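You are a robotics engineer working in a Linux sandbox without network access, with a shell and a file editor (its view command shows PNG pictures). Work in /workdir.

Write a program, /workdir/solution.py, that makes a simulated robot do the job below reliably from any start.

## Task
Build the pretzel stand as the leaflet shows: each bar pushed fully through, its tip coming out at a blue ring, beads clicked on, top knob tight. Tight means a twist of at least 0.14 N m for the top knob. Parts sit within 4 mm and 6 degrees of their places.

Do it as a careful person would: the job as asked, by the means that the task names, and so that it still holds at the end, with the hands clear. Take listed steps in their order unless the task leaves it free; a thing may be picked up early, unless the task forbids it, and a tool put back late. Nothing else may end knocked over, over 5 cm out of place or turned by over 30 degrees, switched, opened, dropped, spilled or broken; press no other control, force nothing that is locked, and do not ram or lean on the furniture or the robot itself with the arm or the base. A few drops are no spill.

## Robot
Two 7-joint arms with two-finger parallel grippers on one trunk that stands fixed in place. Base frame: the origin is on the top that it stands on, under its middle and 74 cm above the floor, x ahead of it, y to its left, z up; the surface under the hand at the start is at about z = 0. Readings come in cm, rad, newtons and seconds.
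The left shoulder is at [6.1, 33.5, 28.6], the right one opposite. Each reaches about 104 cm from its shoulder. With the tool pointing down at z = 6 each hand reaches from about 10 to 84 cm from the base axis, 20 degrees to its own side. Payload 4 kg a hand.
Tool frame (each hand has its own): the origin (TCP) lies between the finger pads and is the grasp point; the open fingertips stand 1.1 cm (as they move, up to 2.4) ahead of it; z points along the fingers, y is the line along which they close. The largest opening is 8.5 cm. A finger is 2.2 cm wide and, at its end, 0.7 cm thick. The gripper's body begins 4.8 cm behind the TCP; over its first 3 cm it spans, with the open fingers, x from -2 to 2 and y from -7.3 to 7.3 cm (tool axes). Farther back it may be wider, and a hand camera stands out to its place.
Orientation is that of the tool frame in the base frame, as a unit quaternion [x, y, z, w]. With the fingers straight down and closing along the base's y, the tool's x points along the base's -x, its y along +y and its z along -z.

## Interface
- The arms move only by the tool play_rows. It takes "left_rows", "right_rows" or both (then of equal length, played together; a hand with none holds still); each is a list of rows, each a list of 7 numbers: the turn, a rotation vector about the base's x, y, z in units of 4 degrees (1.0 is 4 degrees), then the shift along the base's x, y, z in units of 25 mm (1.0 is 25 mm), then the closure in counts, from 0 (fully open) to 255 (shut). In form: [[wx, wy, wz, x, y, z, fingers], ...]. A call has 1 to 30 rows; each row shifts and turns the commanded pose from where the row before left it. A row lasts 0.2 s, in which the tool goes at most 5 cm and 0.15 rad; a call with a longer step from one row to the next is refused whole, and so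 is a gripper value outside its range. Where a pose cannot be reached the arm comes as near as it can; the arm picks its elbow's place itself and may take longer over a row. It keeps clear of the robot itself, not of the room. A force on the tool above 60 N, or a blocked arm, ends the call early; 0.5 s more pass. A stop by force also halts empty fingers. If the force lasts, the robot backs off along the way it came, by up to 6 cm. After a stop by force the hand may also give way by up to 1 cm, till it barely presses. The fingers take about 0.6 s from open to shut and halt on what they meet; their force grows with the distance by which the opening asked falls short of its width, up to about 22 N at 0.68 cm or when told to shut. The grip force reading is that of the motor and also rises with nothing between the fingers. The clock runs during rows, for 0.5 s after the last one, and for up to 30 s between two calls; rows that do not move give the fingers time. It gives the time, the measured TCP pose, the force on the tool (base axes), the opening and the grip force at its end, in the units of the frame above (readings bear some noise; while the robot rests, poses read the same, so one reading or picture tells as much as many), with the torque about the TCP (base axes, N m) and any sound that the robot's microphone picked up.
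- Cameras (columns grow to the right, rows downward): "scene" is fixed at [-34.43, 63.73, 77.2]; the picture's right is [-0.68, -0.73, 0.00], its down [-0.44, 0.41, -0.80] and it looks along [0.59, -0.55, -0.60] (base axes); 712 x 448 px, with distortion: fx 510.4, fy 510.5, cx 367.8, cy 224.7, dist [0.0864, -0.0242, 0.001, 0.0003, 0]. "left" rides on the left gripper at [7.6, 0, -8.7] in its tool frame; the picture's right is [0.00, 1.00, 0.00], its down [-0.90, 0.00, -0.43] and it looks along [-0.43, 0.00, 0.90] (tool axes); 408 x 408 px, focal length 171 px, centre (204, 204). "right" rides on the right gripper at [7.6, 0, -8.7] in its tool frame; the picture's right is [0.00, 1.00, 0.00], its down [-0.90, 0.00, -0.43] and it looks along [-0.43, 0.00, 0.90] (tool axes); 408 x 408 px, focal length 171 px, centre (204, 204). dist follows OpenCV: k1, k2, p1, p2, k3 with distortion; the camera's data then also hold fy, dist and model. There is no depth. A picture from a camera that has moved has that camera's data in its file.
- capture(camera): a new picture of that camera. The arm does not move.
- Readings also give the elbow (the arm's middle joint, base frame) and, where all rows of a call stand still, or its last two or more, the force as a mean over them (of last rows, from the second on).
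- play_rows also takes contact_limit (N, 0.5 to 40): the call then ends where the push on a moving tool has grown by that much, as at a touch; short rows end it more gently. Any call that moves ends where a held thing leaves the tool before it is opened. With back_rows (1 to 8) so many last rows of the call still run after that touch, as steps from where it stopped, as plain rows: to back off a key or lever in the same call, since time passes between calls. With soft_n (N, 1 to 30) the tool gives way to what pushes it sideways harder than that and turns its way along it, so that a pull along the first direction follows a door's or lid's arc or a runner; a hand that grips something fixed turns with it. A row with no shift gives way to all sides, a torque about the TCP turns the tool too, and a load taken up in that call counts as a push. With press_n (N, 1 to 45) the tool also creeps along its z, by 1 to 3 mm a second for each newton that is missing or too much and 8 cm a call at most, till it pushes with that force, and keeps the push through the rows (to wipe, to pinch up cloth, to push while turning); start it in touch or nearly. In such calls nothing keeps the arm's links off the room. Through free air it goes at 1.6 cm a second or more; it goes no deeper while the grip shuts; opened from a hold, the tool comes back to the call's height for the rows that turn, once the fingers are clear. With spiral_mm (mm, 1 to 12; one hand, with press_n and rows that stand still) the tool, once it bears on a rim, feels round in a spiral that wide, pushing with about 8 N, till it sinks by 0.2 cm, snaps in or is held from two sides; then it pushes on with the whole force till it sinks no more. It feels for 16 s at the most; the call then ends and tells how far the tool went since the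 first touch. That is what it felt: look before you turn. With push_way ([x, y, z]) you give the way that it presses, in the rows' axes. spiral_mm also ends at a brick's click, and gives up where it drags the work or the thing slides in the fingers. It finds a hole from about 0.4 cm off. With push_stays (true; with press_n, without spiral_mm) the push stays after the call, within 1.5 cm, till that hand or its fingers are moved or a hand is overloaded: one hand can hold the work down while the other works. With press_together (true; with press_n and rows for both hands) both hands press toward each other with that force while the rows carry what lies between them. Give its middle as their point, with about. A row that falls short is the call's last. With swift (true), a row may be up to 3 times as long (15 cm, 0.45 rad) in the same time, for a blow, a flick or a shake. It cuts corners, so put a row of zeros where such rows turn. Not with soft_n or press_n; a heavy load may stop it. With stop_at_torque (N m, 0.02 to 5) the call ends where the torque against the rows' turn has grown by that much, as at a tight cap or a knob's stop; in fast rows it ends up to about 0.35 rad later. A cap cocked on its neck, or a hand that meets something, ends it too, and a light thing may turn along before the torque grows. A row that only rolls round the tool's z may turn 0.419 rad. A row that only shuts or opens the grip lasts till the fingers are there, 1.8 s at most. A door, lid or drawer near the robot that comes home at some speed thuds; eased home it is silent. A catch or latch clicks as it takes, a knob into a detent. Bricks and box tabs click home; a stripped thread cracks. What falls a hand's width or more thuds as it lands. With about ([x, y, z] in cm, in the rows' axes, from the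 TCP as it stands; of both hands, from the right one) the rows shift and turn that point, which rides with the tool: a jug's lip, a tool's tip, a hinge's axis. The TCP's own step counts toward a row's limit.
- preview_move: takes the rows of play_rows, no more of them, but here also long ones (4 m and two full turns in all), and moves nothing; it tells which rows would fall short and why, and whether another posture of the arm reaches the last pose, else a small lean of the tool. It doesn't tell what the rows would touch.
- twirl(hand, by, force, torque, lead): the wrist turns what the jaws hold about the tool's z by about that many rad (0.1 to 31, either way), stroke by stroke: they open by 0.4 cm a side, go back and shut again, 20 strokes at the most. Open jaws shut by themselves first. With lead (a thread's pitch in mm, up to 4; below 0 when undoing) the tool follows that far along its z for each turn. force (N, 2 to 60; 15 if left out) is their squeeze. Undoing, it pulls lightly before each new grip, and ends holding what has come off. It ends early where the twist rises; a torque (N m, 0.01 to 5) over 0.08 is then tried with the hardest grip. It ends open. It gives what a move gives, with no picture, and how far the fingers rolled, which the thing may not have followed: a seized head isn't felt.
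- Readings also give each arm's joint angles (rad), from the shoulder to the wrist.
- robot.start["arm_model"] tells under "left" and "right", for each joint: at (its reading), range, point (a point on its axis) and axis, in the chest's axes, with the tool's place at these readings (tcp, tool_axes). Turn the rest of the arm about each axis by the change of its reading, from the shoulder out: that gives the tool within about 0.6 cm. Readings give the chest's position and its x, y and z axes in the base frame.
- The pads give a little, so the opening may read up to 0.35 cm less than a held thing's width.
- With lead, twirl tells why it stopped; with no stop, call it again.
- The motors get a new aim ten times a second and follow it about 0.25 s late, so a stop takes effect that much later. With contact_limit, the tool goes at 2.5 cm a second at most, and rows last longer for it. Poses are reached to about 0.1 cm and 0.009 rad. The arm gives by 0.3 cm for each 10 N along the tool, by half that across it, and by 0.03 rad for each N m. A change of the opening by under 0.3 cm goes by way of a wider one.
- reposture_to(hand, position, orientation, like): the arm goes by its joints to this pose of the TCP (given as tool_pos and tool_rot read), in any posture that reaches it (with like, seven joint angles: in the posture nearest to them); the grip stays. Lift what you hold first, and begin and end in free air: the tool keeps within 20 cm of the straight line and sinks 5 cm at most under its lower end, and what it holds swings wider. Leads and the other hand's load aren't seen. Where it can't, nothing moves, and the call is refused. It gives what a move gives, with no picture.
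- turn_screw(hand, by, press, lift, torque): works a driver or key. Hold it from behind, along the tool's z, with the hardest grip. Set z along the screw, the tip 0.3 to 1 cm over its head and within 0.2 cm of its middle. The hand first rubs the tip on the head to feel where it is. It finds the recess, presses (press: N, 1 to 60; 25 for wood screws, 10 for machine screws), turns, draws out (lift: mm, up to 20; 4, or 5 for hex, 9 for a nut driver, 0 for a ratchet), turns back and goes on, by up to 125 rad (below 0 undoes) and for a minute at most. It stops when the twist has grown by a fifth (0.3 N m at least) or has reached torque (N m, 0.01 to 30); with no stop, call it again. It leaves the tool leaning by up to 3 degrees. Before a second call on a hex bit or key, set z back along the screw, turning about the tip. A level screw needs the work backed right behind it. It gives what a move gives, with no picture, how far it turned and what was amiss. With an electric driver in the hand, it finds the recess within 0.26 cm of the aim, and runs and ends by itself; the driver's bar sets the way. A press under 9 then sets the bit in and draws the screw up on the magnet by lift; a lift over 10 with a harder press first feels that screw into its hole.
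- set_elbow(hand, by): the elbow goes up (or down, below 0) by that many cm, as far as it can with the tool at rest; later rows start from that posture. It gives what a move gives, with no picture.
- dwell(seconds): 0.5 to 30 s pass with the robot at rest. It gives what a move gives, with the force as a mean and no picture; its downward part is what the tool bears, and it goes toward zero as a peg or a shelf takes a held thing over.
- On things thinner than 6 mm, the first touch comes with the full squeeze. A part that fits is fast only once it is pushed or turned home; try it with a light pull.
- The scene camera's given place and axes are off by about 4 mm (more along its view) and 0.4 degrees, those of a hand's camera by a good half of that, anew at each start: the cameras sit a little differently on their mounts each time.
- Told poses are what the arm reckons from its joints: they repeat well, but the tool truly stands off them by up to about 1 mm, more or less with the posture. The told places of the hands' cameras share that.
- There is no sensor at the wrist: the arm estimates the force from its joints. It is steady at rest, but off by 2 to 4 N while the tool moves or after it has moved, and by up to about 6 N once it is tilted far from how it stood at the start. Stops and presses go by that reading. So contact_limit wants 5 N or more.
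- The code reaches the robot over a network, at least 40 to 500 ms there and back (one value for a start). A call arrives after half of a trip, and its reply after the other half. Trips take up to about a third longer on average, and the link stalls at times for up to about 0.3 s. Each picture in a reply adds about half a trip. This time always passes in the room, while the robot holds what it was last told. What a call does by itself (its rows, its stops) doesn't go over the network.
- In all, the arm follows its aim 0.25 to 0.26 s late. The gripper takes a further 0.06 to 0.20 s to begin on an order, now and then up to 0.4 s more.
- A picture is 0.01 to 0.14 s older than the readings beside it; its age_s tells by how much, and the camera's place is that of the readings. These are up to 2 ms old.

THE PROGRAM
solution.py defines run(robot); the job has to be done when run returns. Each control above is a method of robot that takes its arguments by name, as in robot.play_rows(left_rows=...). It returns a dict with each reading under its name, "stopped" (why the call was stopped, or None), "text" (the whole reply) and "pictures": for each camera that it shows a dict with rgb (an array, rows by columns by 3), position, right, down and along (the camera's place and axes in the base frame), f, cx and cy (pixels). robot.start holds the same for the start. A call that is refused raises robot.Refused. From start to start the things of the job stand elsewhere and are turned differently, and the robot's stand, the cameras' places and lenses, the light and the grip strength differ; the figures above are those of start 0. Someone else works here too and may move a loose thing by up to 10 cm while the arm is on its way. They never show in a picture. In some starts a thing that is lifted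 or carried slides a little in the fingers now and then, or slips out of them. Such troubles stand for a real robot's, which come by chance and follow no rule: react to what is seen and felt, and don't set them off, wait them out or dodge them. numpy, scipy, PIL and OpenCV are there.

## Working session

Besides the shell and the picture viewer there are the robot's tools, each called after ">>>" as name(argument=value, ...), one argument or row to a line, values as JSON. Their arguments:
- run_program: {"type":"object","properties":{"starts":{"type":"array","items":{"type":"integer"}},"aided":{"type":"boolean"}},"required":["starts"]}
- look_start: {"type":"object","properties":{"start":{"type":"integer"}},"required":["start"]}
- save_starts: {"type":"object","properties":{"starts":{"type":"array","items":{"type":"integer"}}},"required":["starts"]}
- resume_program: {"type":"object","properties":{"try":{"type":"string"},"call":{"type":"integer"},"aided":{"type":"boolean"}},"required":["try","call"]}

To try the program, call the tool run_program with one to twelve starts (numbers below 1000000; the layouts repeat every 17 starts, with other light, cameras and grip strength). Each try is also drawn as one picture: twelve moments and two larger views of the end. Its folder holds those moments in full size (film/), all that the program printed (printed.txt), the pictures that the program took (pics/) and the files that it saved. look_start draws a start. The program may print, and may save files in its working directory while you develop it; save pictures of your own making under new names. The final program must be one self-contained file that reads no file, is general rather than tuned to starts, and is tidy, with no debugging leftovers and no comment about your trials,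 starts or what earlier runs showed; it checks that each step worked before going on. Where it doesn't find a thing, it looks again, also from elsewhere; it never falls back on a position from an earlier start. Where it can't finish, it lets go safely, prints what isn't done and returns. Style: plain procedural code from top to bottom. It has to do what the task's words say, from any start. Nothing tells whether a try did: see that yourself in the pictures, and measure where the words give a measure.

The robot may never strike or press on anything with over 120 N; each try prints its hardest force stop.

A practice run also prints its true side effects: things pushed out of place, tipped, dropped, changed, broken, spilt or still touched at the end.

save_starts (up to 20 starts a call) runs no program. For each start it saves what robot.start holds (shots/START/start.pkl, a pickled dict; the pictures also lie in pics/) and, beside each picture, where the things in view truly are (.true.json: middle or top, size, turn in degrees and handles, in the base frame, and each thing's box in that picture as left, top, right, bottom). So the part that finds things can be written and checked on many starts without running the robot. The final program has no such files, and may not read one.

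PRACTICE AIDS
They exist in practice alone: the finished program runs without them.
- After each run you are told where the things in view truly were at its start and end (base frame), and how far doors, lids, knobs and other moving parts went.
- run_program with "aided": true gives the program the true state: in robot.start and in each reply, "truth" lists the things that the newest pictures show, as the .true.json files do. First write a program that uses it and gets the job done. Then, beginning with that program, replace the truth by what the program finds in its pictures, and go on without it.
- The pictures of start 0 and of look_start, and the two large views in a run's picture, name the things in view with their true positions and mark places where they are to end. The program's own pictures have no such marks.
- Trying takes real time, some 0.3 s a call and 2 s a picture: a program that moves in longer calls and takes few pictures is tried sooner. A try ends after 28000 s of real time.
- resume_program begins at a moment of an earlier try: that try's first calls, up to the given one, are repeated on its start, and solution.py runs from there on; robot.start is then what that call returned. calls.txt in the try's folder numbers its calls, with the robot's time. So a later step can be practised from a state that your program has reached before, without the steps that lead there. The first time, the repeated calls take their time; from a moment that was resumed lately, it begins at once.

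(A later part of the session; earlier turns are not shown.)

```bash
cd /workdir && cat job.py
```

```text
# ---------------------------------------------------------------- looking closely

def watch(hand, target, azimuths, elevations=(20, 35), ranges=(19, 23)):
    """A picture of the target from the first of these directions that the hand can take."""
    open_to(hand, 8.5)
    options = []
    for (i, azimuth), (j, elevation), (k, distance), (m, up) in product(*map(enumerate, (azimuths, elevations, ranges, (Z, -Z)))):
        out = (turn(Z, azimuth) @ turn(Y, -elevation))[:3, 0]
        camera = frame(target + distance * out, -out, np.cross(up, out)) @ turn(X, -14)
        options.append(Record(cost=0.2 * i + 0.4 * j + 0.3 * k + 0.2 * m, course=[camera @ inverse(MOUNT)]))
    go(hand, options)
    return look(hand)


def confirm(views, doubts):
    """Fits things anew to fresh pictures. The first picture's arm sets the frame; another arm may differ a little."""
    views = [view if view.hand == views[0].hand else copy(view, mount=copy(view.mount)) for view in views]
    mounts = {view.mount: [0.15, 0.15, 0.15, 0.1, 0.1, 0.1] for view in views if view.hand != views[0].hand}
    others = {near: None for thing in doubts for near in neighbours(thing)}
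    fit(views, {**doubts, **mounts}, others)
    if min(thing.match for thing in doubts) < 0.7:
        wider = {thing: np.multiply(doubt, 3) for thing, doubt in doubts.items()}
        fit(views, {**wider, **mounts}, others, reaches=(18, 14, 10, 7, 5, 3, 2, 1.5, 1.5))
    for hand, load in state.load.items():
        if load in doubts:
            load.in_hand = inverse(tool(hand)) @ load.pose
    for thing in doubts:
        if thing.match < 0.45:
            raise Trouble(f"the {thing.kind} is not where it was expected")


def examine(thing):
    """Finds out from three sides which way up a bead or the knob lies."""
    hand = min(HANDS, key=lambda hand: np.linalg.norm(thing.pose[:2, 3] - state.arms[hand]["point"][0][:2]) - 25 * (hand == "right"))
    park(other(hand))
    views = []
    for azimuth in (0, 120, 240):
        try:
            views.append(watch(hand, thing.pose[:3, 3], azimuth + np.array([0, 25, -25, 50, -50]), (40, 60), (15, 18, 22)))
        except Trouble:
            continue
    place = shift(thing.pose[:3, 3])
    poses = [place, place @ turn(X, 180)] + [place @ turn(Z, a) @ turn(Y, 100) for a in range(0, 360, 30)]
    found = best_fit(thing, poses, views, [0.4, 0.4, 0.4, 12, 12, 0], neighbours(thing))
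    if found.match < 0.5:
        raise Trouble(f"the {thing.kind} is not where it was expected")
    thing.upright = found.pose[2, 2] > 0.85
    thing.pose = shift(found.pose[:3, 3]) if thing.upright else found.pose


# ---------------------------------------------------------------- picking up and putting down

def grip(at, lean, back, flip=0):
    """The tool's pose on a part: it comes from the part's x side, leans toward its z and aims at this point of its axis."""
    return shift(0, 0, at) @ frame([0, 0, 0], -X, Z) @ turn(Y, lean) @ shift(0, 0, -back) @ turn(Z, flip)


WORK_GRIPS = {"post": grip(9, -45, 1.84, 180), "bar": grip(-2.5, 45, 1.7), "bead": grip(0.74, -45, 1.28), "knob": grip(0, -90, 0.9)}
SLIDES = {"post": [0.2, 0.1, 0.3, 0.7, 2, 1], "bar": [0.2, 0.1, 0.3, 1, 2, 0], "bead": [0.15, 0.05, 0.15, 0, 0, 0], "knob": [0.2, 0.1, 0.2, 0, 0, 0]}


def off_table(pose, width):
    """The tool's pose, raised if need be so that the fingertips stay off the table."""
    tips = apply(pose, box((-1.1, 1.1), (-width / 2 - 0.7, width / 2 + 0.7), (fingertip(width),)))
    return shift(0, 0, max(0, 0.2 - tips[:, 2].min())) @ pose


def grasps(kind, pose, grips):
    """Options for taking a part with these grips, from each side of it that is open to a hand."""
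    if kind == "post":
        sides = [(0, turn(Z, a)) for a in range(0, 360, 90) if (pose @ turn(Z, a))[2, 0] > 0.6]
    elif kind == "bar" or abs(pose[2, 2]) < 0.85:
        top = turn(Z, heading(pose[2, :2]))
        sides = [(abs(a) / 12, top @ turn(Z, a)) for a in ((0, 20, -20, 35, -35) if kind == "bar" else (0,))]
    else:
        sides = [(0, turn(Z, a)) for a in range(0, 360, 20)]
    options = []
    for (cost, side), (k, hold) in product(sides, enumerate(grips)):
        goal = off_table(pose @ side @ hold, KINDS[kind].width)
        options.append(Record(cost=cost + 0.3 * k, side=side, grip=hold, pose=pose, course=[goal @ shift(0, 0, -6), goal, shift(0, 0, 6) @ goal]))
    return options


def can_pick(hand, thing, grips):
    return bool(rank(hand, grasps(thing.kind, thing.pose, grips), [thing], [other(hand)], KINDS[thing.kind].opening))


def pick(hand, thing, grips):
    """Takes a part up, after a fresh look at it."""
    about = KINDS[thing.kind]
    options = grasps(thing.kind, thing.pose, grips)
    if not rank(hand, options, [thing], opening=about.opening):
        park(other(hand))
    open_to(hand, about.opening)
    option = go(hand, options, touched=[thing])
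    doubt = {"post": [0.1, 0.5, 0.5, 2, 0.5, 0], "bar": [0.2, 0.5, 0.5, 2, 0.5, 0]}.get(thing.kind, [0.5, 0.5, 0.05, 0, 0, 0])
    side = copy(thing, pose=thing.pose @ option.side) if thing.kind == "post" else thing
    if thing.kind == "post":
        doubt[:2], doubt[3:5] = abs(option.side[:2, :2]) @ doubt[:2], abs(option.side[:2, :2]) @ doubt[3:5]
    else:
        thing.pose = thing.pose @ option.side
        doubt = doubt if thing.kind == "bar" or thing.upright else [0.1, 0.5, 0.5, 0, 0, 0]
    confirm([look(hand)], {thing: doubt})
    goal = off_table(thing.pose @ (option.side if thing.kind == "post" else np.eye(4)) @ option.grip, about.width)
    move(hand, goal @ shift(0, 0, -2.5))
    settle(hand, goal)
    shut_on(hand, about.width)
    thing.width, thing.in_hand, thing.rested = read(hand, "opening"), inverse(tool(hand)) @ thing.pose, thing.pose
    state.load[hand] = thing
    glide(hand, 6 * Z, limit=None)
    confirm([look(hand)], {thing: SLIDES[thing.kind]})


def carried(hand, pose):
    """The tool's pose that brings its load to this pose."""
    return pose @ inverse(state.load[hand].in_hand)


def from_path(balls, start, end):
    """How far these balls are, along the table, from the straight path between two points."""
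    way = (end - start)[:2]
    along = np.clip((balls[:, :2] - start[:2]) @ way / max(way @ way, 1e-6), 0, 1)
    return np.linalg.norm(balls[:, :2] - start[:2] - np.outer(along, way), axis=1) - balls[:, 3]


def free_places(thing, hand):
    """Poses on the bare table, out of the stand's way, from which the part can be taken for its job."""
    about = KINDS[thing.kind]
    if thing.kind == "post":
        rest = about.rests[0] @ turn(Z, -90 * round(heading(thing.rested[2, :2]) / 90))
    else:
        rest = shift(-1, 0, 0.9) @ turn(Y, 2) @ LYING if thing.kind == "bar" else about.rests[0]
    balls = np.vstack([obstacles(hand, [other(hand)]), shoulders()])
    start, end = state.foot.pose[:3, 3], (state.site or state.foot).pose[:3, 3]
    wanted = np.array([32, 15 if about.hand == "left" else -15, 0]) + state.random.normal(0, 5 * state.variety, 3)
    spots = sorted(CELLS[::10, ::10].reshape(-1, 3), key=lambda spot: np.linalg.norm(spot - wanted))
    for spot, a in product(spots, range(0, 360, 30) if len(about.headings) > 1 else [0]):
        pose = shift(spot) @ turn(Z, a) @ rest
        body = placed(pose, thing.balls)
        if (max(outside(state.table, body[:, :3])) < -8 and min(outside(state.leaflet, body[:, :3])) > 5
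                and from_path(body, start, end).min() > 13 and distances(body[None, :, :3], body[:, 3], balls).min() > 3
                and rank(about.hand, grasps(thing.kind, pose, [WORK_GRIPS[thing.kind]])[::3], [thing], [thing, other(about.hand)], about.opening)):
            yield pose


def put_down(hand):
    """Lays the load on a free place; a bead or the knob is turned toward standing upright as far as the grip allows."""
    thing = state.load[hand]
    round_part = thing.kind in ("bead", "knob")
    tilt = max(0, np.degrees(np.arccos(np.clip(inverse(thing.in_hand)[2, 2], -1, 1) * -1)) - 48) if round_part else 0
    options = []
    for k, place in enumerate(islice(free_places(thing, hand), 8)):
        for a in range(0, 360, 30) if round_part else [0]:
            pose = place @ turn(Z, a) @ turn(Y, -tilt)
            goal = off_table(carried(hand, pose), thing.width)
            options.append(Record(cost=0.2 * k, pose=pose, course=[shift(0, 0, 5) @ goal, goal, goal @ shift(0, 0, -5)]))
    if not options:
        raise Trouble(f"there is no free place for the {thing.kind}")
    if not rank(hand, options):
        park(other(hand))
    option = go(hand, options)
    confirm([look(hand)], {thing: SLIDES[thing.kind]})
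    glide(hand, *gap(tool(hand), off_table(carried(hand, option.pose), thing.width)), pace=0.5, limit=7)
    open_to(hand, KINDS[thing.kind].opening)
    withdraw(hand, 5)
    thing.pose = shift(*thing.pose[:2, 3], option.pose[2, 3]) @ frame([0, 0, 0], option.pose[:3, 2], option.pose[:3, 0])
    thing.upright = thing.upright and thing.pose[2, 2] > 0.99


def shift_aside(thing):
    """Brings a part to a handier place, with whichever hand and grip can get at it."""
    if thing.kind in ("post", "bar"):
        at, back = (11.5, 1.5) if thing.kind == "post" else (-2.5, 1.7)
        grips = [grip(at, lean, back, flip) for lean in (0, 25, -25, 45, -45) for flip in (0, 180)]
    elif thing.upright:
        grips = [grip(0, -90, 1.6), grip(0.74, -45, 1.28)]
    else:
        tilt = np.degrees(np.arccos(np.clip(thing.pose[2, 2], -1, 1)))
        grips = [grip(0, tilt - lean - 90, KINDS[thing.kind].width / -2 + 2.95, flip) for lean in (45, 30, 10, -20) for flip in (0, 180)]
    hand = KINDS[thing.kind].hand
    hands = [hand for hand in (hand, other(hand)) if can_pick(hand, thing, grips)]
    if not hands:
        raise Trouble(f"no hand can get at the {thing.kind}")
    pick(hands[0], thing, grips)
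    put_down(hands[0])


def make_ready(kind):
    """A part of this kind that lies so that its hand can take it for the job; one is shifted if there is none."""
    for _ in range(5):
        parts = sorted(loose(kind), key=lambda thing: (not thing.upright, np.linalg.norm(thing.pose[:2, 3] - state.foot.pose[:2, 3])))
        if not parts:
            raise Trouble(f"no {kind} is to be seen")
        for thing in parts:
            if kind in ("bead", "knob") and not thing.upright:
                examine(thing)
            if (thing.upright or kind in ("post", "bar")) and can_pick(KINDS[kind].hand, thing, [WORK_GRIPS[kind]]):
                return thing
        shift_aside(parts[state.troubles % len(parts)])
    raise Trouble(f"the {kind} could not be brought within reach")


def fetch(thing):
    pick(KINDS[thing.kind].hand, thing, [WORK_GRIPS[thing.kind]])


# ---------------------------------------------------------------- the post

def set_post():
    """Stands the post in the foot's socket."""
    post, foot = make_ready("post"), state.foot
    park("left")
    fetch(post)
    option = go("right", [Record(cost=0, side=turn(Z, a), course=[carried("right", foot.pose @ turn(Z, a) @ shift(0, 0, z)) for z in (7, 0)])
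                          for a in range(0, 360, 90)], touched=[foot])
    foot.pose = foot.pose @ option.side
    across = heading(tool("right")[:3, 1])
    try:
        watch("left", apply(foot.pose, [0, 0, 5]), [across + side + a for a in (0, 20, -20, 40, -40) for side in (0, 180)], (20, 35), (22, 27))
        hands = HANDS[::-1]
    except Trouble:
        hands = ["right"]
    for offset in ([0, 0], [0, 0], [0.15, 0], [-0.15, 0], [0, 0.15], [0, -0.15]):
        for _ in range(2):
            confirm([look(hand) for hand in hands], {post: SLIDES["post"], foot: [0.3, 0.3, 0.05, 0, 0, 3]})
            settle("right", carried("right", foot.pose @ shift(offset, 3)))
        glide("right", -3.5 * Z, pace=0.3, limit=7)
        if post.pose[2, 3] < foot.pose[2, 3] + 0.8:
            break
        glide("right", 1.5 * Z, limit=None)
    else:
        raise Trouble("the post did not go into the foot")
    open_to("right", 5.5)
    withdraw("right")
    post.pose = foot.pose.copy()
    confirm([look(hand) for hand in hands], {post: [0.3, 0.3, 0.3, 1, 1, 2], foot: [0.3, 0.3, 0.05, 0, 0, 0]})
    if post.pose[2, 3] > foot.pose[2, 3] + 0.35:
        raise Trouble("the post does not sit fully in the foot")
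    state.stand, state.secured = post, 1


def holding(k):
    """The tool's pose on the post while bar k goes in: from the far side, a little above the hole."""
    return turn(Z, ENTRY_SIDES[k] + 180) @ grip(min(HOLE_HEIGHTS[k] + 2.2, 23.2), -45, 1.84, 180)


BACKING, PUSHING = grip(-10.75, 0, 1.2, 180), grip(13.65, 0, 1.2)


def steadying(lean, roll):
    return grip(-8.42, lean, 1.0, roll)


def standing(site, k):
    """The stand's pose at the site when hole k is being worked on."""
    return site.pose @ turn(Z, -ENTRY_SIDES[k])


def choose_site():
    """The place and heading for the stand at which both arms have room for all steps and the least is in the way."""
    start = state.foot.pose[:3, 3]
    small = loose("bead") + loose("knob")
    fixed = np.vstack([obstacles("left", [*small, state.foot, state.stand, "right"]), shoulders()])
    sites = []
    for spot in [start, *CELLS[::7, ::7].reshape(-1, 3) + 3 * Z]:
        if (spot[0] > 15 and outside(state.table, spot) < -16 and outside(state.leaflet, spot * [1, 1, 0]) > 12
                and (from_path(fixed, start, spot) > np.minimum(8.5, from_path(fixed, start, start) - 0.1)).all()):
            in_way = [thing for thing in small if from_path(placed(thing.pose, thing.balls), start, spot)[0] < 8.3]
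            crowding = sum(np.linalg.norm(thing.pose[:2, 3] - spot[:2]) < 12 for thing in small)
            cost = np.linalg.norm(spot[:2] - [37, 3]) / 6 + np.linalg.norm(spot - start) / 30 + 1.5 * len(in_way) + 0.4 * crowding
            sites += [Record(pose=frame(spot, Z, level(90 + a)), in_way=in_way, cost=cost + abs(a) / 12) for a in (0, 12, -12, 24, -24, 36, -36)]
    sites.sort(key=lambda site: site.cost)
    jobs = [("left", [steadying(80, 0) @ shift(0, 0, d) for d in (-5, 0)], 3)]
    for k in (0, 3):
        jobs += [("left", [shift(0, 0, d) @ WORK_GRIPS["bar"] for d in (-14, 0)], k), ("left", [BACKING], k), ("right", [PUSHING], k),
                 ("right", [turn(Z, a) @ shift(0, 0, 15) @ WORK_GRIPS["bead"] for a in (-45, 0, 45)], k),
                 ("right", [inverse(entry(k)) @ holding(k) @ shift(0, 0, d) for d in (-6, 0)], k)]
    for spare, first in product((2.0, 0.5), range(0, min(len(sites), 600), 30)):
        fitting = sites[first:first + 30]
        for hand, course, k in jobs:
            options = [Record(cost=0, site=site, course=standing(site, k) @ entry(k) @ np.array(course)) for site in fitting]
            good = {option.site for option in rank(hand, options, absent=[*state.things, other(hand)], opening=4, spare=spare)} if options else ()
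            fitting = [site for site in fitting if site in good]
        if fitting:
            return fitting[0]
    raise Trouble("there is no room to build the stand")


def slide_stand():
    """Slides the foot with the post to its site, after clearing the way."""
    state.site = choose_site()
    for thing in state.site.in_way:
        if not thing.upright:
            examine(thing)
        shift_aside(thing)
    way = (state.site.pose[:3, 3] - state.foot.pose[:3, 3]) * [1, 1, 0]
    if np.linalg.norm(way) < 1.5:
        return
    holds = [turn(Z, a) @ grip(4.7, lean, 1.84, 180) for lean in (-45, -35) for a in range(0, 360, 90)]
    options = [Record(cost=k // 4, grip=hold, course=[goal @ shift(0, 0, -6), *[shift(way * share) @ goal for share in (0, 0.3, 0.6, 1)],
                                                      shift(way) @ goal @ shift(0, 0, -6)])
               for k, hold in enumerate(holds) for goal in [state.stand.pose @ hold]]
    hand = "right" if rank("right", options, [state.stand, state.foot], ["left"], 5.5) else "left"
    park(other(hand))
    open_to(hand, 5.5)
    option = go(hand, options, touched=[state.stand, state.foot])
    confirm([look(hand)], {state.foot: [0.3, 0.3, 0, 0, 0, 0]})
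    state.stand.pose = frame(state.foot.pose[:3, 3], Z, state.stand.pose[:3, 0])
    settle(hand, state.stand.pose @ option.grip)
    shut_on(hand, 3.0)
    start = tool(hand)
    arrived = glide(hand, way + 0.03 * Z, pace=0.5, limit=18)
    for thing in (state.stand, state.foot):
        thing.pose = shift(gap(start, tool(hand))[0] * [1, 1, 0]) @ thing.pose
    open_to(hand, 5.5)
    withdraw(hand)
    if not arrived:
        raise Trouble("the stand met something as it slid")
    confirm([look(hand)], {state.foot: [0.3, 0.3, 0, 0, 0, 0]})
    state.stand.pose = frame(state.foot.pose[:3, 3], Z, state.stand.pose[:3, 0])


def turn_stand(k):
    """Turns the stand by the top of its post till the plain mouth of hole k faces the left arm."""
    stand = state.stand
    angle = (heading(standing(state.site, k)[:3, 0]) - heading(stand.pose[:3, 0]) + 180) % 360 - 180
    if abs(angle) < 6:
        return
    base = frame(stand.pose[:3, 3], Z, stand.pose[:3, 0])
    options = [Record(cost=abs(by) / 90, by=by, course=[base @ turn(Z, a) @ grip(24.5, -90, 8),
                                                         *[base @ turn(Z, a + by * share) @ grip(24.5, -90, 0) for share in np.linspace(0, 1, 7)]])
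               for by in (angle, angle - 360 * np.sign(angle)) for a in range(0, 360, 90)]
    park("left")
    open_to("right", 6.5)
    option = go("right", options, touched=[stand])
    move("right", option.course[1])
    shut_on("right", 3.2)
    start = tool("right")
    glide("right", [0, 0, 0], np.radians(option.by) * Z, limit=None)
    turned = turn(Z, heading(tool("right")[:3, 0]) - heading(start[:3, 0]))
    for thing in state.seated:
        thing.pose = base @ turned @ inverse(base) @ thing.pose
    stand.pose = base @ turned
    open_to("right", 6.5)
    withdraw("right", 8)


# ---------------------------------------------------------------- the bars and their beads

def side_view(k, depth):
    """A picture by the right hand from beside bar k, aimed at this depth along it."""
    hole = state.stand.pose @ entry(k)
    return watch("right", apply(hole, [0, 0, depth]), [heading(hole[:3, 2]) + side * a for a in (75, 60, 90, 45) for side in (1, -1)])


def hold_post(k):
    goal = state.stand.pose @ holding(k)
    open_to("right", 5.5)
    go("right", [Record(cost=0, course=[goal @ shift(0, 0, -6), goal])], touched=[state.stand, *state.seated])
    settle("right", goal)
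    shut_on("right", 3.0)


def set_bar(k):
    """Pushes a bar through hole k with the left hand, while the right one holds the post."""
    stand, bar = state.stand, make_ready("bar")
    fetch(bar)

    def before_hole(depth, rise=0):
        return carried("left", stand.pose @ entry(k) @ shift(rise, 0, depth))

    options = [Record(cost=0, course=[before_hole(depth) for depth in (-15, -7, 0)])]
    if not rank("left", options, [stand]):
        park("right")
    go("left", options, touched=[stand])
    side_view(k, -3)
    for _ in range(2):
        confirm([look("left"), look("right")], {bar: SLIDES["bar"], stand: STAND_DOUBT})
        settle("left", before_hole(-12.8))
    hold_post(k)
    for rise in (0, 0.15, -0.15, 0.3, -0.3):
        confirm([look("left")], {bar: [0.02, 0.1, 0.02, 1, 0.1, 0], stand: np.multiply([0.3, 0.3, 0, 0.3, 0.3, 1], 1)})
        settle("left", before_hole(-12.2, rise))
        way = (stand.pose @ entry(k))[:3, 2]
        if glide("left", 3.2 * way, pace=0.3, limit=7):
            break
        glide("left", -1.5 * way, limit=None)
    else:
        raise Trouble("the bar did not go into its hole")
    glide("left", 8.7 * way, pace=0.5, limit=9)
    open_to("left", 3.5)
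    withdraw("left")
    bar.pose = stand.pose @ entry(k) @ shift(0, 0, min(0, (inverse(stand.pose @ entry(k)) @ bar.pose)[2, 3]))
    state.seated = [bar]


def push_along(hand, bar, fingers, distance, limit):
    """Brings the side of the shut fingers against an end of a bar and pushes on by this distance, or till they meet limit N."""
    way = -np.sign(fingers[2, 3]) * Z
    open_to(hand, 0)
    option = go(hand, [Record(cost=abs(a) / 30, course=[bar @ turn(Z, a) @ shift(way * step) @ fingers for step in (-2, distance)])
                       for a in (0, 25, -25, 50, -50, 70, -70)], touched=[state.stand, *state.seated])
    settle(hand, option.course[0] @ shift(-1.2, 0, 0))
    return not glide(hand, *gap(tool(hand), option.course[1]), pace=0.15, limit=limit)


def set_bead(bar, bead):
    """Presses a bead onto the tip of a bar whose head is backed by the left hand."""
    fetch(bead)

    def before_tip(distance, roll=0, offset=(0, 0)):
        return carried("right", bar.pose @ shift(offset, 12.55 + distance) @ turn(Z, roll))

    go("right", [Record(cost=0, course=[before_tip(2.5, roll) for roll in (-45, -20, 0, 20, 45)] + [before_tip(-1.5)])], touched=[bar])
    views = [look("right")]
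    move("right", before_tip(2.5), None)
    move("right", before_tip(2.5, 45), None)
    views.append(look("right"))
    confirm(views, {bar: [0.3, 0.3, 0.3, 1.5, 1.5, 0]})
    move("right", before_tip(1.0), None)
    way = -bar.pose[:3, 2]
    for offset in ([0, 0], [0.25, 0], [-0.25, 0], [0, 0.25], [0, -0.25], [0.5, 0], [-0.5, 0]):
        confirm([look("right")], {bead: SLIDES["bead"]})
        settle("right", before_tip(0.5, 0, offset))
        glide("right", 2.2 * way, pace=0.15, limit=6)
        if state.snapped or (inverse(bar.pose) @ bead.pose)[2, 3] < 12.55 - 0.6:
            break
        glide("right", -1.2 * way, limit=None)
    else:
        raise Trouble("the bead did not go onto the bar")
    if not state.snapped:
        glide("right", 0.9 * way, pace=0.15, limit=10)
    glide("right", -0.5 * way, pace=0.25, limit=None)
    open_to("right", 4)
    withdraw("right")
    bead.pose = bar.pose @ shift(0, 0, 11.5)
    state.seated.append(bead)


def secure(parts):
    """From now on these parts count as one body with the stand."""
    for thing in parts:
        seat = inverse(state.stand.pose) @ thing.pose
        state.stand.shape = state.stand.shape + [piece(part.colour, apply(seat, part.corners)) for part in thing.shape if part.facing is None]
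        state.stand.balls = np.vstack([state.stand.balls, placed(seat, thing.balls)])
        state.things.remove(thing)
    state.secured += len(parts)
    state.seated, state.snapped = [], False


def build_level(k):
    """Bar k goes through the post and its bead is clicked on."""
    if len(state.seated) < 2:
        state.snapped = False
        bead = make_ready("bead")
    turn_stand(k)
    if state.seated:
        confirm([side_view(k, 0)], {state.stand: STAND_DOUBT, state.seated[0]: [0.3, 0.3, 0.5, 2, 2, 0]})
        hold_post(k)
    else:
        set_bar(k)
    bar, hole = state.seated[0], state.stand.pose @ entry(k)
    short = -(inverse(hole) @ bar.pose)[2, 3]
    push_along("left", hole @ shift(0, 0, -short), BACKING, short + 0.8, 6)
    glide("left", -0.2 * hole[:3, 2], limit=None)
    bar.pose = hole
    open_to("right", 5.5)
    withdraw("right")
    if len(state.seated) < 2:
        set_bead(bar, bead)
    bead = state.seated[1]
    if not state.snapped:
        push_along("right", bar.pose, PUSHING, 1.2, 20)
        glide("right", 2.5 * hole[:3, 2], limit=None)
    glide("left", 0.15 * hole[:3, 2], limit=None)
    glide("left", -2.5 * hole[:3, 2], limit=None)
    park("left")
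    bead.pose = bar.pose @ shift(0, 0, 11.5)
    confirm([side_view(k, 1.5)], {state.stand: STAND_DOUBT, bar: [0.1, 0.1, 0.4, 1.5, 1.5, 0], bead: [0.2, 0.2, 0.4, 0, 0, 0]})
    if (inverse(bar.pose) @ bead.pose)[2, 3] > 11.5 + (0.4 if state.snapped else 0.12):
        raise Trouble("the bead has not clicked home")
    secure([bar, bead])


# ---------------------------------------------------------------- the knob

def screw_on_knob():
    """Screws the knob tight while the left hand keeps the stand from turning by the head of the top bar."""
    stand = state.stand
    knob = state.seated[0] if state.seated else make_ready("knob")
    turn_stand(3)
    park("left")
    if not state.seated:
        fetch(knob)
    else:
        open_to("right", 5.2)
    bar = stand.pose @ entry(3)
    top = frame(apply(stand.pose, [0, 0, 27.6]), Z, bar[:3, 2])
    go("right", [Record(cost=abs(np.cos(np.radians(a))), course=[top @ turn(Z, a) @ shift(0, 0, z) @ WORK_GRIPS["knob"] for z in (4, 0)])
                 for a in range(0, 360, 30)], touched=[stand, knob])
    open_to("left", 4.5)
    option = go("left", [Record(cost=abs(lean - 80) / 20 + abs(roll) / 90, grip=hold, course=[bar @ hold @ shift(0, 0, -5), bar @ hold])
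                         for lean in (80, 90, 65) for roll in (0, 180) for hold in [steadying(lean, roll)]], touched=[stand])
    confirm([look("left"), look("right")], {stand: STAND_DOUBT})
    settle("left", stand.pose @ entry(3) @ option.grip)
    shut_on("left", 2.3)
    for _ in range(2):
        confirm([look("right"), look("left")], {stand: STAND_DOUBT, knob: SLIDES["knob"]})
        top = frame(apply(stand.pose, [0, 0, 26.8]), Z, -tool("right")[:3, 0])
        settle("right", knob.pose @ inverse(shift(0, 0, 0)) if False else
               shift(knob.pose[:3, 3] - top[:3, 3]) @ top @ WORK_GRIPS["knob"] if state.seated else carried("right", top @ shift(0, 0, 1.5)))
    if not state.seated:
        glide("right", -1.5 * Z, pace=0.15, limit=5)
        state.load["right"], state.seated = None, [knob]
    for _ in range(6):
        reply = call("twirl", hand="right", by=12, force=20, torque=0.25, lead=1.0)
        if reply["stopped"]:
            break
    state.closure["right"] = None
    open_to("right", 5.5)
    withdraw("right")
    knob.pose = stand.pose @ SEATS[-1][1]
    confirm([look("left"), look("right")], {stand: STAND_DOUBT, knob: [0.2, 0.2, 0.4, 0, 0, 0]})
    open_to("left", 4.5)
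    withdraw("left")
    if "torque asked for" not in str(reply["stopped"]) or (inverse(stand.pose) @ knob.pose)[2, 3] > 26.8 + 0.3:
        raise Trouble("the knob is not tight on the post")
    secure([knob])


# ---------------------------------------------------------------- the whole job

def begin(robot):
    state.robot, state.reading = robot, robot.start
    state.arms, state.chest = robot.start["arm_model"], np.array(robot.start["chest position"])
    state.closure = {hand: 0 for hand in HANDS}
    state.load = {hand: None for hand in HANDS}
    state.mount = {hand: Record(pose=np.eye(4), shape=None, known=False) for hand in HANDS}
    state.things, state.seated, state.clutter = [], [], np.zeros((0, 4))
    state.stand = state.site = None
    state.secured = state.troubles = state.variety = 0
    state.snapped = False
    state.table_tone = {}
    state.leaflet = np.array([plane(-X, 25 * X), plane(Z, 28 * Z)])
    state.random = np.random.default_rng(0)


def let_go():
    """Frees both hands: loads are laid down, holds are opened."""
    for hand in HANDS:
        if not state.load[hand]:
            if read(hand, "opening") > 0.5:
                open_to(hand, min(8.5, read(hand, "opening") + 2))
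            if clearance(hand, read(hand, "joint angles")[None], obstacles(hand), read(hand, "opening")) < 1:
                withdraw(hand)
    for hand in HANDS:
        if state.load[hand]:
            put_down(hand)


def build():
    if not state.stand:
        set_post()
    if state.secured == 1 and not state.seated:
        slide_stand()
    for k in range(4):
        if state.secured == 1 + 2 * k:
            build_level(k)
    if state.secured < len(SEATS):
        screw_on_knob()
    for hand in HANDS:
        park(hand)


def run(robot):
    begin(robot)
    for hand in HANDS:
        glide(hand, (HIGH - tool(hand)[2, 3]) * Z, limit=None)
    find_room(shares([look(hand) for hand in HANDS], 0))
    while state.troubles < 12:
        try:
            let_go()
            survey()
            build()
            print("The pretzel stand is built.")
            return
        except Trouble as trouble:
            print(f"Trouble: {trouble}.")
            state.troubles += 1
            state.variety = 0.5
```

```bash
cd /workdir && cat dbg.py st.py tmp/off.py
```

```text
# ---- debugging hooks (practice only)
import pickle, time, sys, traceback
np.set_printoptions(precision=2,suppress=True,linewidth=200)
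DBG=Record(n=0,t0=time.time(),maxtrouble=99)
def log(*a): print(DBG.n,*a,file=open('log.txt','a'))
def who(k=2):
    f=sys._getframe(k); out=[]
    while f and len(out)<3:
        n=f.f_code.co_name
        if n not in('call','play','<genexpr>','<listcomp>','travel','wrapped','<module>','run'): out.append(n)
        f=f.f_back
    return '<'.join(out)
_call=call
def call(name,**kw):
    try: r=_call(name,**kw)
    except state.robot.Refused as e:
        DBG.n+=1; log('REFUSED',name,e,{k:np.round(v,2).tolist() if isinstance(v,list) else v for k,v in kw.items() if 'rows' not in k}); raise
    DBG.n+=1
    ex={k:v for k,v in r.items() if not (k.startswith(('left','right','chest','pictures')) or k in('t','text','truth','taken')) and v}
    h=kw.get('hand') or ('left' if 'left_rows' in kw else 'right')
    if name!='capture':
        print(DBG.n,who(),h[0],r['t'],r[h+'_tool_pos'],'F',r[h+'_force'],'T',r[h+'_torque'],'op',r[h+'_opening'],'q',np.round(r[h+'_joint angles'],2).tolist(),{k:v for k,v in kw.items() if k not in('left_rows','right_rows','hand','position','orientation','like')} or '',ex or '',file=open('calls.log','a'))
    if ex: log('  !',who(),h[0],'F',r.get(h+'_force'),str(ex)[:130])
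    return r
_look=look
def look(hand):
    v=_look(hand); v.n=DBG.n
    d=dict(vars(v)); d['rgb']=v.rgb.astype(np.uint8); d['cover']=v.cover.astype(np.float16); d['mount']=vars(v.mount).copy(); d['reading']={k:x for k,x in state.reading.items() if k not in('pictures','text')}
    d['cover']=cv2.imencode('.png',np.minimum(v.cover*50,60000).astype(np.uint16))[1]
    pickle.dump(d,open(f'v{v.n:04d}.pkl','wb')); return v
class Pk(pickle.Pickler):
    def reducer_override(self,o):
        if isinstance(o,Record): return (__import__('argparse').Namespace,(),vars(o))
        return NotImplemented
def dump(o,name):
    with open(name,'wb') as f: Pk(f).dump(o)
def snapshot(): return {k:v for k,v in vars(state).items() if k not in('robot','reading','arms')}
_confirm=confirm
def confirm(views,doubts):
    old={t:t.pose.copy() for t in doubts}
    dump(dict(views=[v.n for v in views],doubts=list(doubts.items()),things=state.things,stand=state.stand),f'c{DBG.n:04d}.pkl')
    try: _confirm(views,doubts)
    finally:
        o=''
        for t in doubts:
            d=inverse(old[t])@t.pose; o+=f" | {t.kind} m{t.match:.2f} {t.pose[:3,3]} d{d[:3,3]} r{np.round(np.degrees(Rotation.from_matrix(d[:3,:3]).as_rotvec()),1)}"
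        log('  confirm',who().split('<')[0],[v.n for v in views],o)
def staged(name,save=False):
    f=globals()[name]
    def wrapped(*a,**k):
        if save: dump(snapshot(),f'state{DBG.n:04d}.pkl')
        log('==' if save else '-',name,*[getattr(x,'kind',x) for x in a if isinstance(x,(int,str,Record))],'t',state.reading['t'],'cpu',round(time.process_time()),'real',round(time.time()-DBG.t0))
        try: return f(*a,**k)
        except Trouble as e:
            if not hasattr(e,'told'): e.told=1; log('TROUBLE',e,[x.name+':'+str(x.lineno) for x in traceback.extract_tb(e.__traceback__) if x.name!='wrapped'][-4:])
            raise
    globals()[name]=wrapped
for _n in ('survey','set_post','slide_stand','build_level','screw_on_knob','let_go'): staged(_n,True)
for _n in ('set_bar','set_bead','turn_stand','push_along','shift_aside','examine','put_down','secure'): staged(_n)
_find_things=find_things
def find_things(views):
    r=_find_things(views); log('  found',r,' '.join(f"{t.kind}{np.round(t.pose[:3,3],1).tolist()}m{t.match:.2f}".replace(' ','')+('S' if t is state.stand or t in state.seated else '' if t.upright else '?') for t in state.things),'clutter',len(state.clutter)); return r
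_choose_site=choose_site
def choose_site():
    s=_choose_site(); log('  site',s.pose[:2,3],round(heading(s.pose[:3,0])),[t.kind for t in s.in_way]); return s
def revive(o,memo):
    import argparse
    if id(o) in memo: return memo[id(o)]
    if isinstance(o,argparse.Namespace):
        r=memo[id(o)]=Record(); vars(r).update({k:revive(v,memo) for k,v in vars(o).items()}); return r
    if isinstance(o,(list,tuple)): return type(o)(revive(x,memo) for x in o)
    if isinstance(o,dict): return {k:revive(v,memo) for k,v in o.items()}
    return o
def load_state(robot,blob):
    import base64,zlib
    begin(robot); vars(state).update(revive(pickle.loads(zlib.decompress(base64.b64decode(blob[1]))),{})); DBG.n=blob[0]
import sys,base64,zlib
p=sys.argv[1]
open('/workdir/state_.py','w').write(f"\nSTATE=({int(p[-8:-4])},{base64.b64encode(zlib.compress(open(p,'rb').read())).decode()!r})\n")
import pickle,glob,sys,json
exec(open('/workdir/core.py').read()); exec(open('/workdir/arm.py').read()); exec(open('/workdir/see.py').read()); exec(open('/workdir/job.py').read())
np.set_printoptions(precision=2,suppress=True,linewidth=200)
M0={'left':nudge(np.r_[-0.082,-0.161,0.15,np.radians([0.205,0.143,0.103])]),'right':nudge(np.r_[-0.052,0.164,0.298,np.radians([0.182,-0.121,-0.047])])}
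import argparse,types
def revive(o,memo):
    if id(o) in memo: return memo[id(o)]
    if isinstance(o,(argparse.Namespace,types.SimpleNamespace)):
        r=memo[id(o)]=Record(); vars(r).update({k:revive(v,memo) for k,v in vars(o).items()}); return r
    if isinstance(o,(list,tuple)): return type(o)(revive(x,memo) for x in o)
    if isinstance(o,dict): return {k:revive(v,memo) for k,v in o.items()}
    return o
def unp(p): return revive(pickle.load(open(p,'rb')),{})
def lv(p):
    v=Record(**unp(p))
    if isinstance(v.mount,dict): v.mount=Record(**v.mount); v.cover=cv2.imdecode(v.cover,-1).astype(np.float32)/50
    v.rgb=v.rgb.astype(np.float32); v.cover=v.cover.astype(np.float32); v.pose=v.base@v.mount.pose; return v
def zoom(v,centre,half,size=700,lines=(),things=(),others=()):
    p,d=project(v,[centre]); r=half*v.focal/d[0]; s=size/(2*r); o=p[0]-r
    A=np.array([[s,0,-s*o[0]],[0,s,-s*o[1]]]); im=cv2.warpAffine(np.clip(v.rgb[...,::-1],0,255).astype(np.uint8),A,(size,size),flags=cv2.INTER_CUBIC)
    for L in lines:
        for q in (project(v,L)[0]-o)*s: cv2.circle(im,tuple(np.round(q).astype(int)),1,(0,255,0),-1)
    if things:
      for e in measure(v,things,[o for o in others if o not in things],1.5):
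        for q,of,st in zip((e.pixels-o)*s,e.offset,e.strength): cv2.circle(im,tuple(np.round(q).astype(int)),1,(0,255,0) if st>8 and abs(of)<1 else (0,0,255),-1)
    return im
def grid(ims,cols,name='/workdir/tmp/a.png'):
    ims=list(ims)
    while len(ims)%cols: ims.append(np.zeros_like(ims[0]))
    cv2.imwrite(name,np.vstack([np.hstack(ims[i:i+cols]) for i in range(0,len(ims),cols)]))
def old(p,hand=None):
    d=pickle.load(open(p,'rb'))
    return d
def shapefit(vs,make,p0,pose0,doubt,steps=None,others=()):
    from scipy.optimize import minimize
    def cost(p,ret=False):
        t=Record(shape=make(p),pose=pose0.copy(),doubt=doubt); fit(vs,[t,*others],reaches=(3,2,1.5))
        es=[e for v in vs for e in measure(v,[t,*others],2) if e.thing is t]; o=np.hstack([e.offset for e in es]); s=np.hstack([e.strength for e in es])
        c=np.mean(np.log(1+(o[s>10]/0.3)**2))
        return (t,c,np.median(abs(o[s>10]))) if ret else c
    r=minimize(cost,p0,method='Nelder-Mead',options=dict(maxfev=150,initial_simplex=np.vstack([p0,p0+0.1*np.eye(len(p0))])))
    t,c,m=cost(r.x,True); print(np.round(r.x,3),'pose',t.pose[:3,3],round(heading(t.pose[:3,0]),2),'cost',round(c,3),'from',round(cost(p0),3),'med',round(m,2),'match',round(t.match,2)); return t
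def lv4(name,hand):
    p,_=pickle.load(open(f'/workdir/runs/004_start0/{name}.pkl','rb'))
    T=frame(p['position'],p['along'],np.array(p['right'])); cov=np.zeros((408,408),np.float32); cov[228:]=1
    v=Record(rgb=p['rgb'].astype(np.float32),base=T,mount=Record(pose=M0[hand],doubt=[0]*6),centre=np.array([203.5,203.5]),focal=p['f'],covered=cov); v.pose=v.base@v.mount.pose; return v
def offline(start=0):
    st=pickle.load(open(f'/workdir/shots/{start}/start.pkl','rb'))
    begin(Record(start=st)); state.reading=dict(st); return st
def setq(hand,q,opening=None):
    q=np.array(q,float); T=kinematics(hand,q[None])[2][0]; r=state.reading
    r[hand+'_joint angles']=q; r[hand+'_tool_pos']=T[:3,3]; r[hand+'_tool_rot']=Rotation.from_matrix(T[:3,:3]).as_quat()
    if opening is not None: r[hand+'_opening']=opening
def full_stand(x,y,h,n=4):
    P=frame([x,y,3],Z,level(h)); th=[new_thing('foot',P),new_thing('post',P)]
    for k in range(n): th+=[new_thing('bar',P@entry(k)),new_thing('bead',P@entry(k)@shift(0,0,11.5))]
    return th
def fake():
    """travel without a robot"""
    def call(name,**k):
        if name=='reposture_to': setq(k['hand'],k['like'])
        for hand,load in state.load.items():
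            if load: load.pose=tool(hand)@load.in_hand
        return {**state.reading,'stopped':None}
    globals()['call']=call
    state.robot=Record(Refused=KeyError)
RUNS={0:'026_start0',1:'026_start18',2:'026_start19',3:'026_start3',4:'026_start21',5:'026_start22',6:'026_start23',7:'026_start24',8:'026_start25',9:'026_start9',10:'027_start27',11:'026_start28',12:'027_start29',13:'027_start30',14:'027_start31',15:'027_start32',16:'027_start33'}
def survey_views(s,n=12):
    offline(s); vs=[lv(f) for f in sorted(glob.glob(f'/workdir/runs/{RUNS[s]}/v*.pkl'))[:n]]
    for v in vs: v.mount=state.mount[v.hand]
    return vs
sys.path.insert(0,'/workdir/tmp'); from truth import truth
```

View /workdir/start0/pics/000_scene.png

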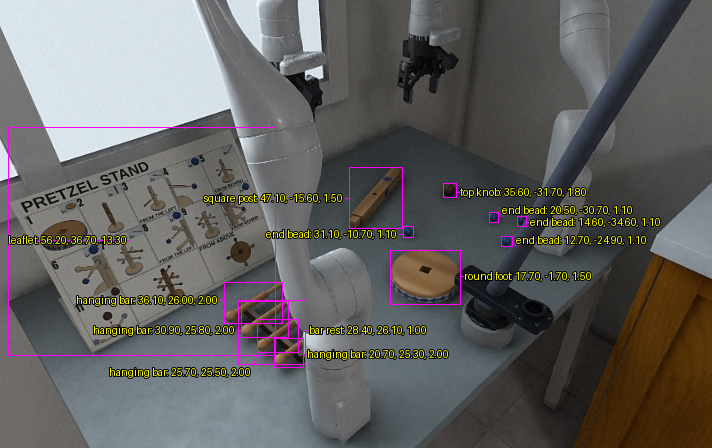

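```bash
cd /workdir && ls runs | tail -45; ls tmp; cat tmp/truth.py; ls runs/026_start0 | head -60; nproc; free -g
```

```text
003_start0
004_start0
005_start0
006_start0
006_start3
006_start9
007_start0
008_start0
009_start0
010_start0
011_start0
012_start0
013_start0
014_start0
015_start0
016_start0
017_start0
018_start0
019_start0
020_start0
021_start0
022_start0
023_start0
024_start0
025_start0
025_start10
025_start2
026_start0
026_start18
026_start19
026_start21
026_start22
026_start23
026_start24
026_start25
026_start27
026_start28
026_start3
026_start9
027_start27
027_start29
027_start30
027_start31
027_start32
027_start33
a.png
b.png
c.py
ch.py
k.py
m.py
m0.png
m1.png
m2.png
mont.py
o1.txt
o2.txt
off.py
r.py
r1.py
r2.py
s1.py
s2.py
s3.py
s4.py
t.py
t1.py
truth.py
u.py
import json,glob
def truth(s):
    th={}
    for f in glob.glob(f'/workdir/shots/{s}/pics/*.true.json'):
        for t in json.load(open(f))['things']: th[(t['name'],tuple(t['centre']))]=t
    return [th[k] for k in sorted(th)]
if __name__=='__main__':
  for s in range(17):
    print(s,' '.join(f"{t['name'].split()[-1][:4]}({t['centre'][0]:.0f},{t['centre'][1]:.0f}"+(f",{t['yaw']:.0f})" if t['name'].split()[-1] in('post','rest','leaflet') else ')') for t in truth(s)))
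calls.log
calls.txt
film
film.png
log.txt
pics
printed.txt
solution.py
truth.pkl
v0003.pkl
v0004.pkl
v0008.pkl
v0010.pkl
v0012.pkl
v0014.pkl
v0016.pkl
v0019.pkl
v0021.pkl
v0023.pkl
v0025.pkl
v0027.pkl
v0032.pkl
v0034.pkl
v0036.pkl
v0038.pkl
v0040.pkl
v0045.pkl
v0047.pkl
v0049.pkl
v0051.pkl
v0053.pkl
2
               total        used        free      shared  buff/cache   available
Mem:               3           0           3           0           0           3
Swap:              0           0           0
```

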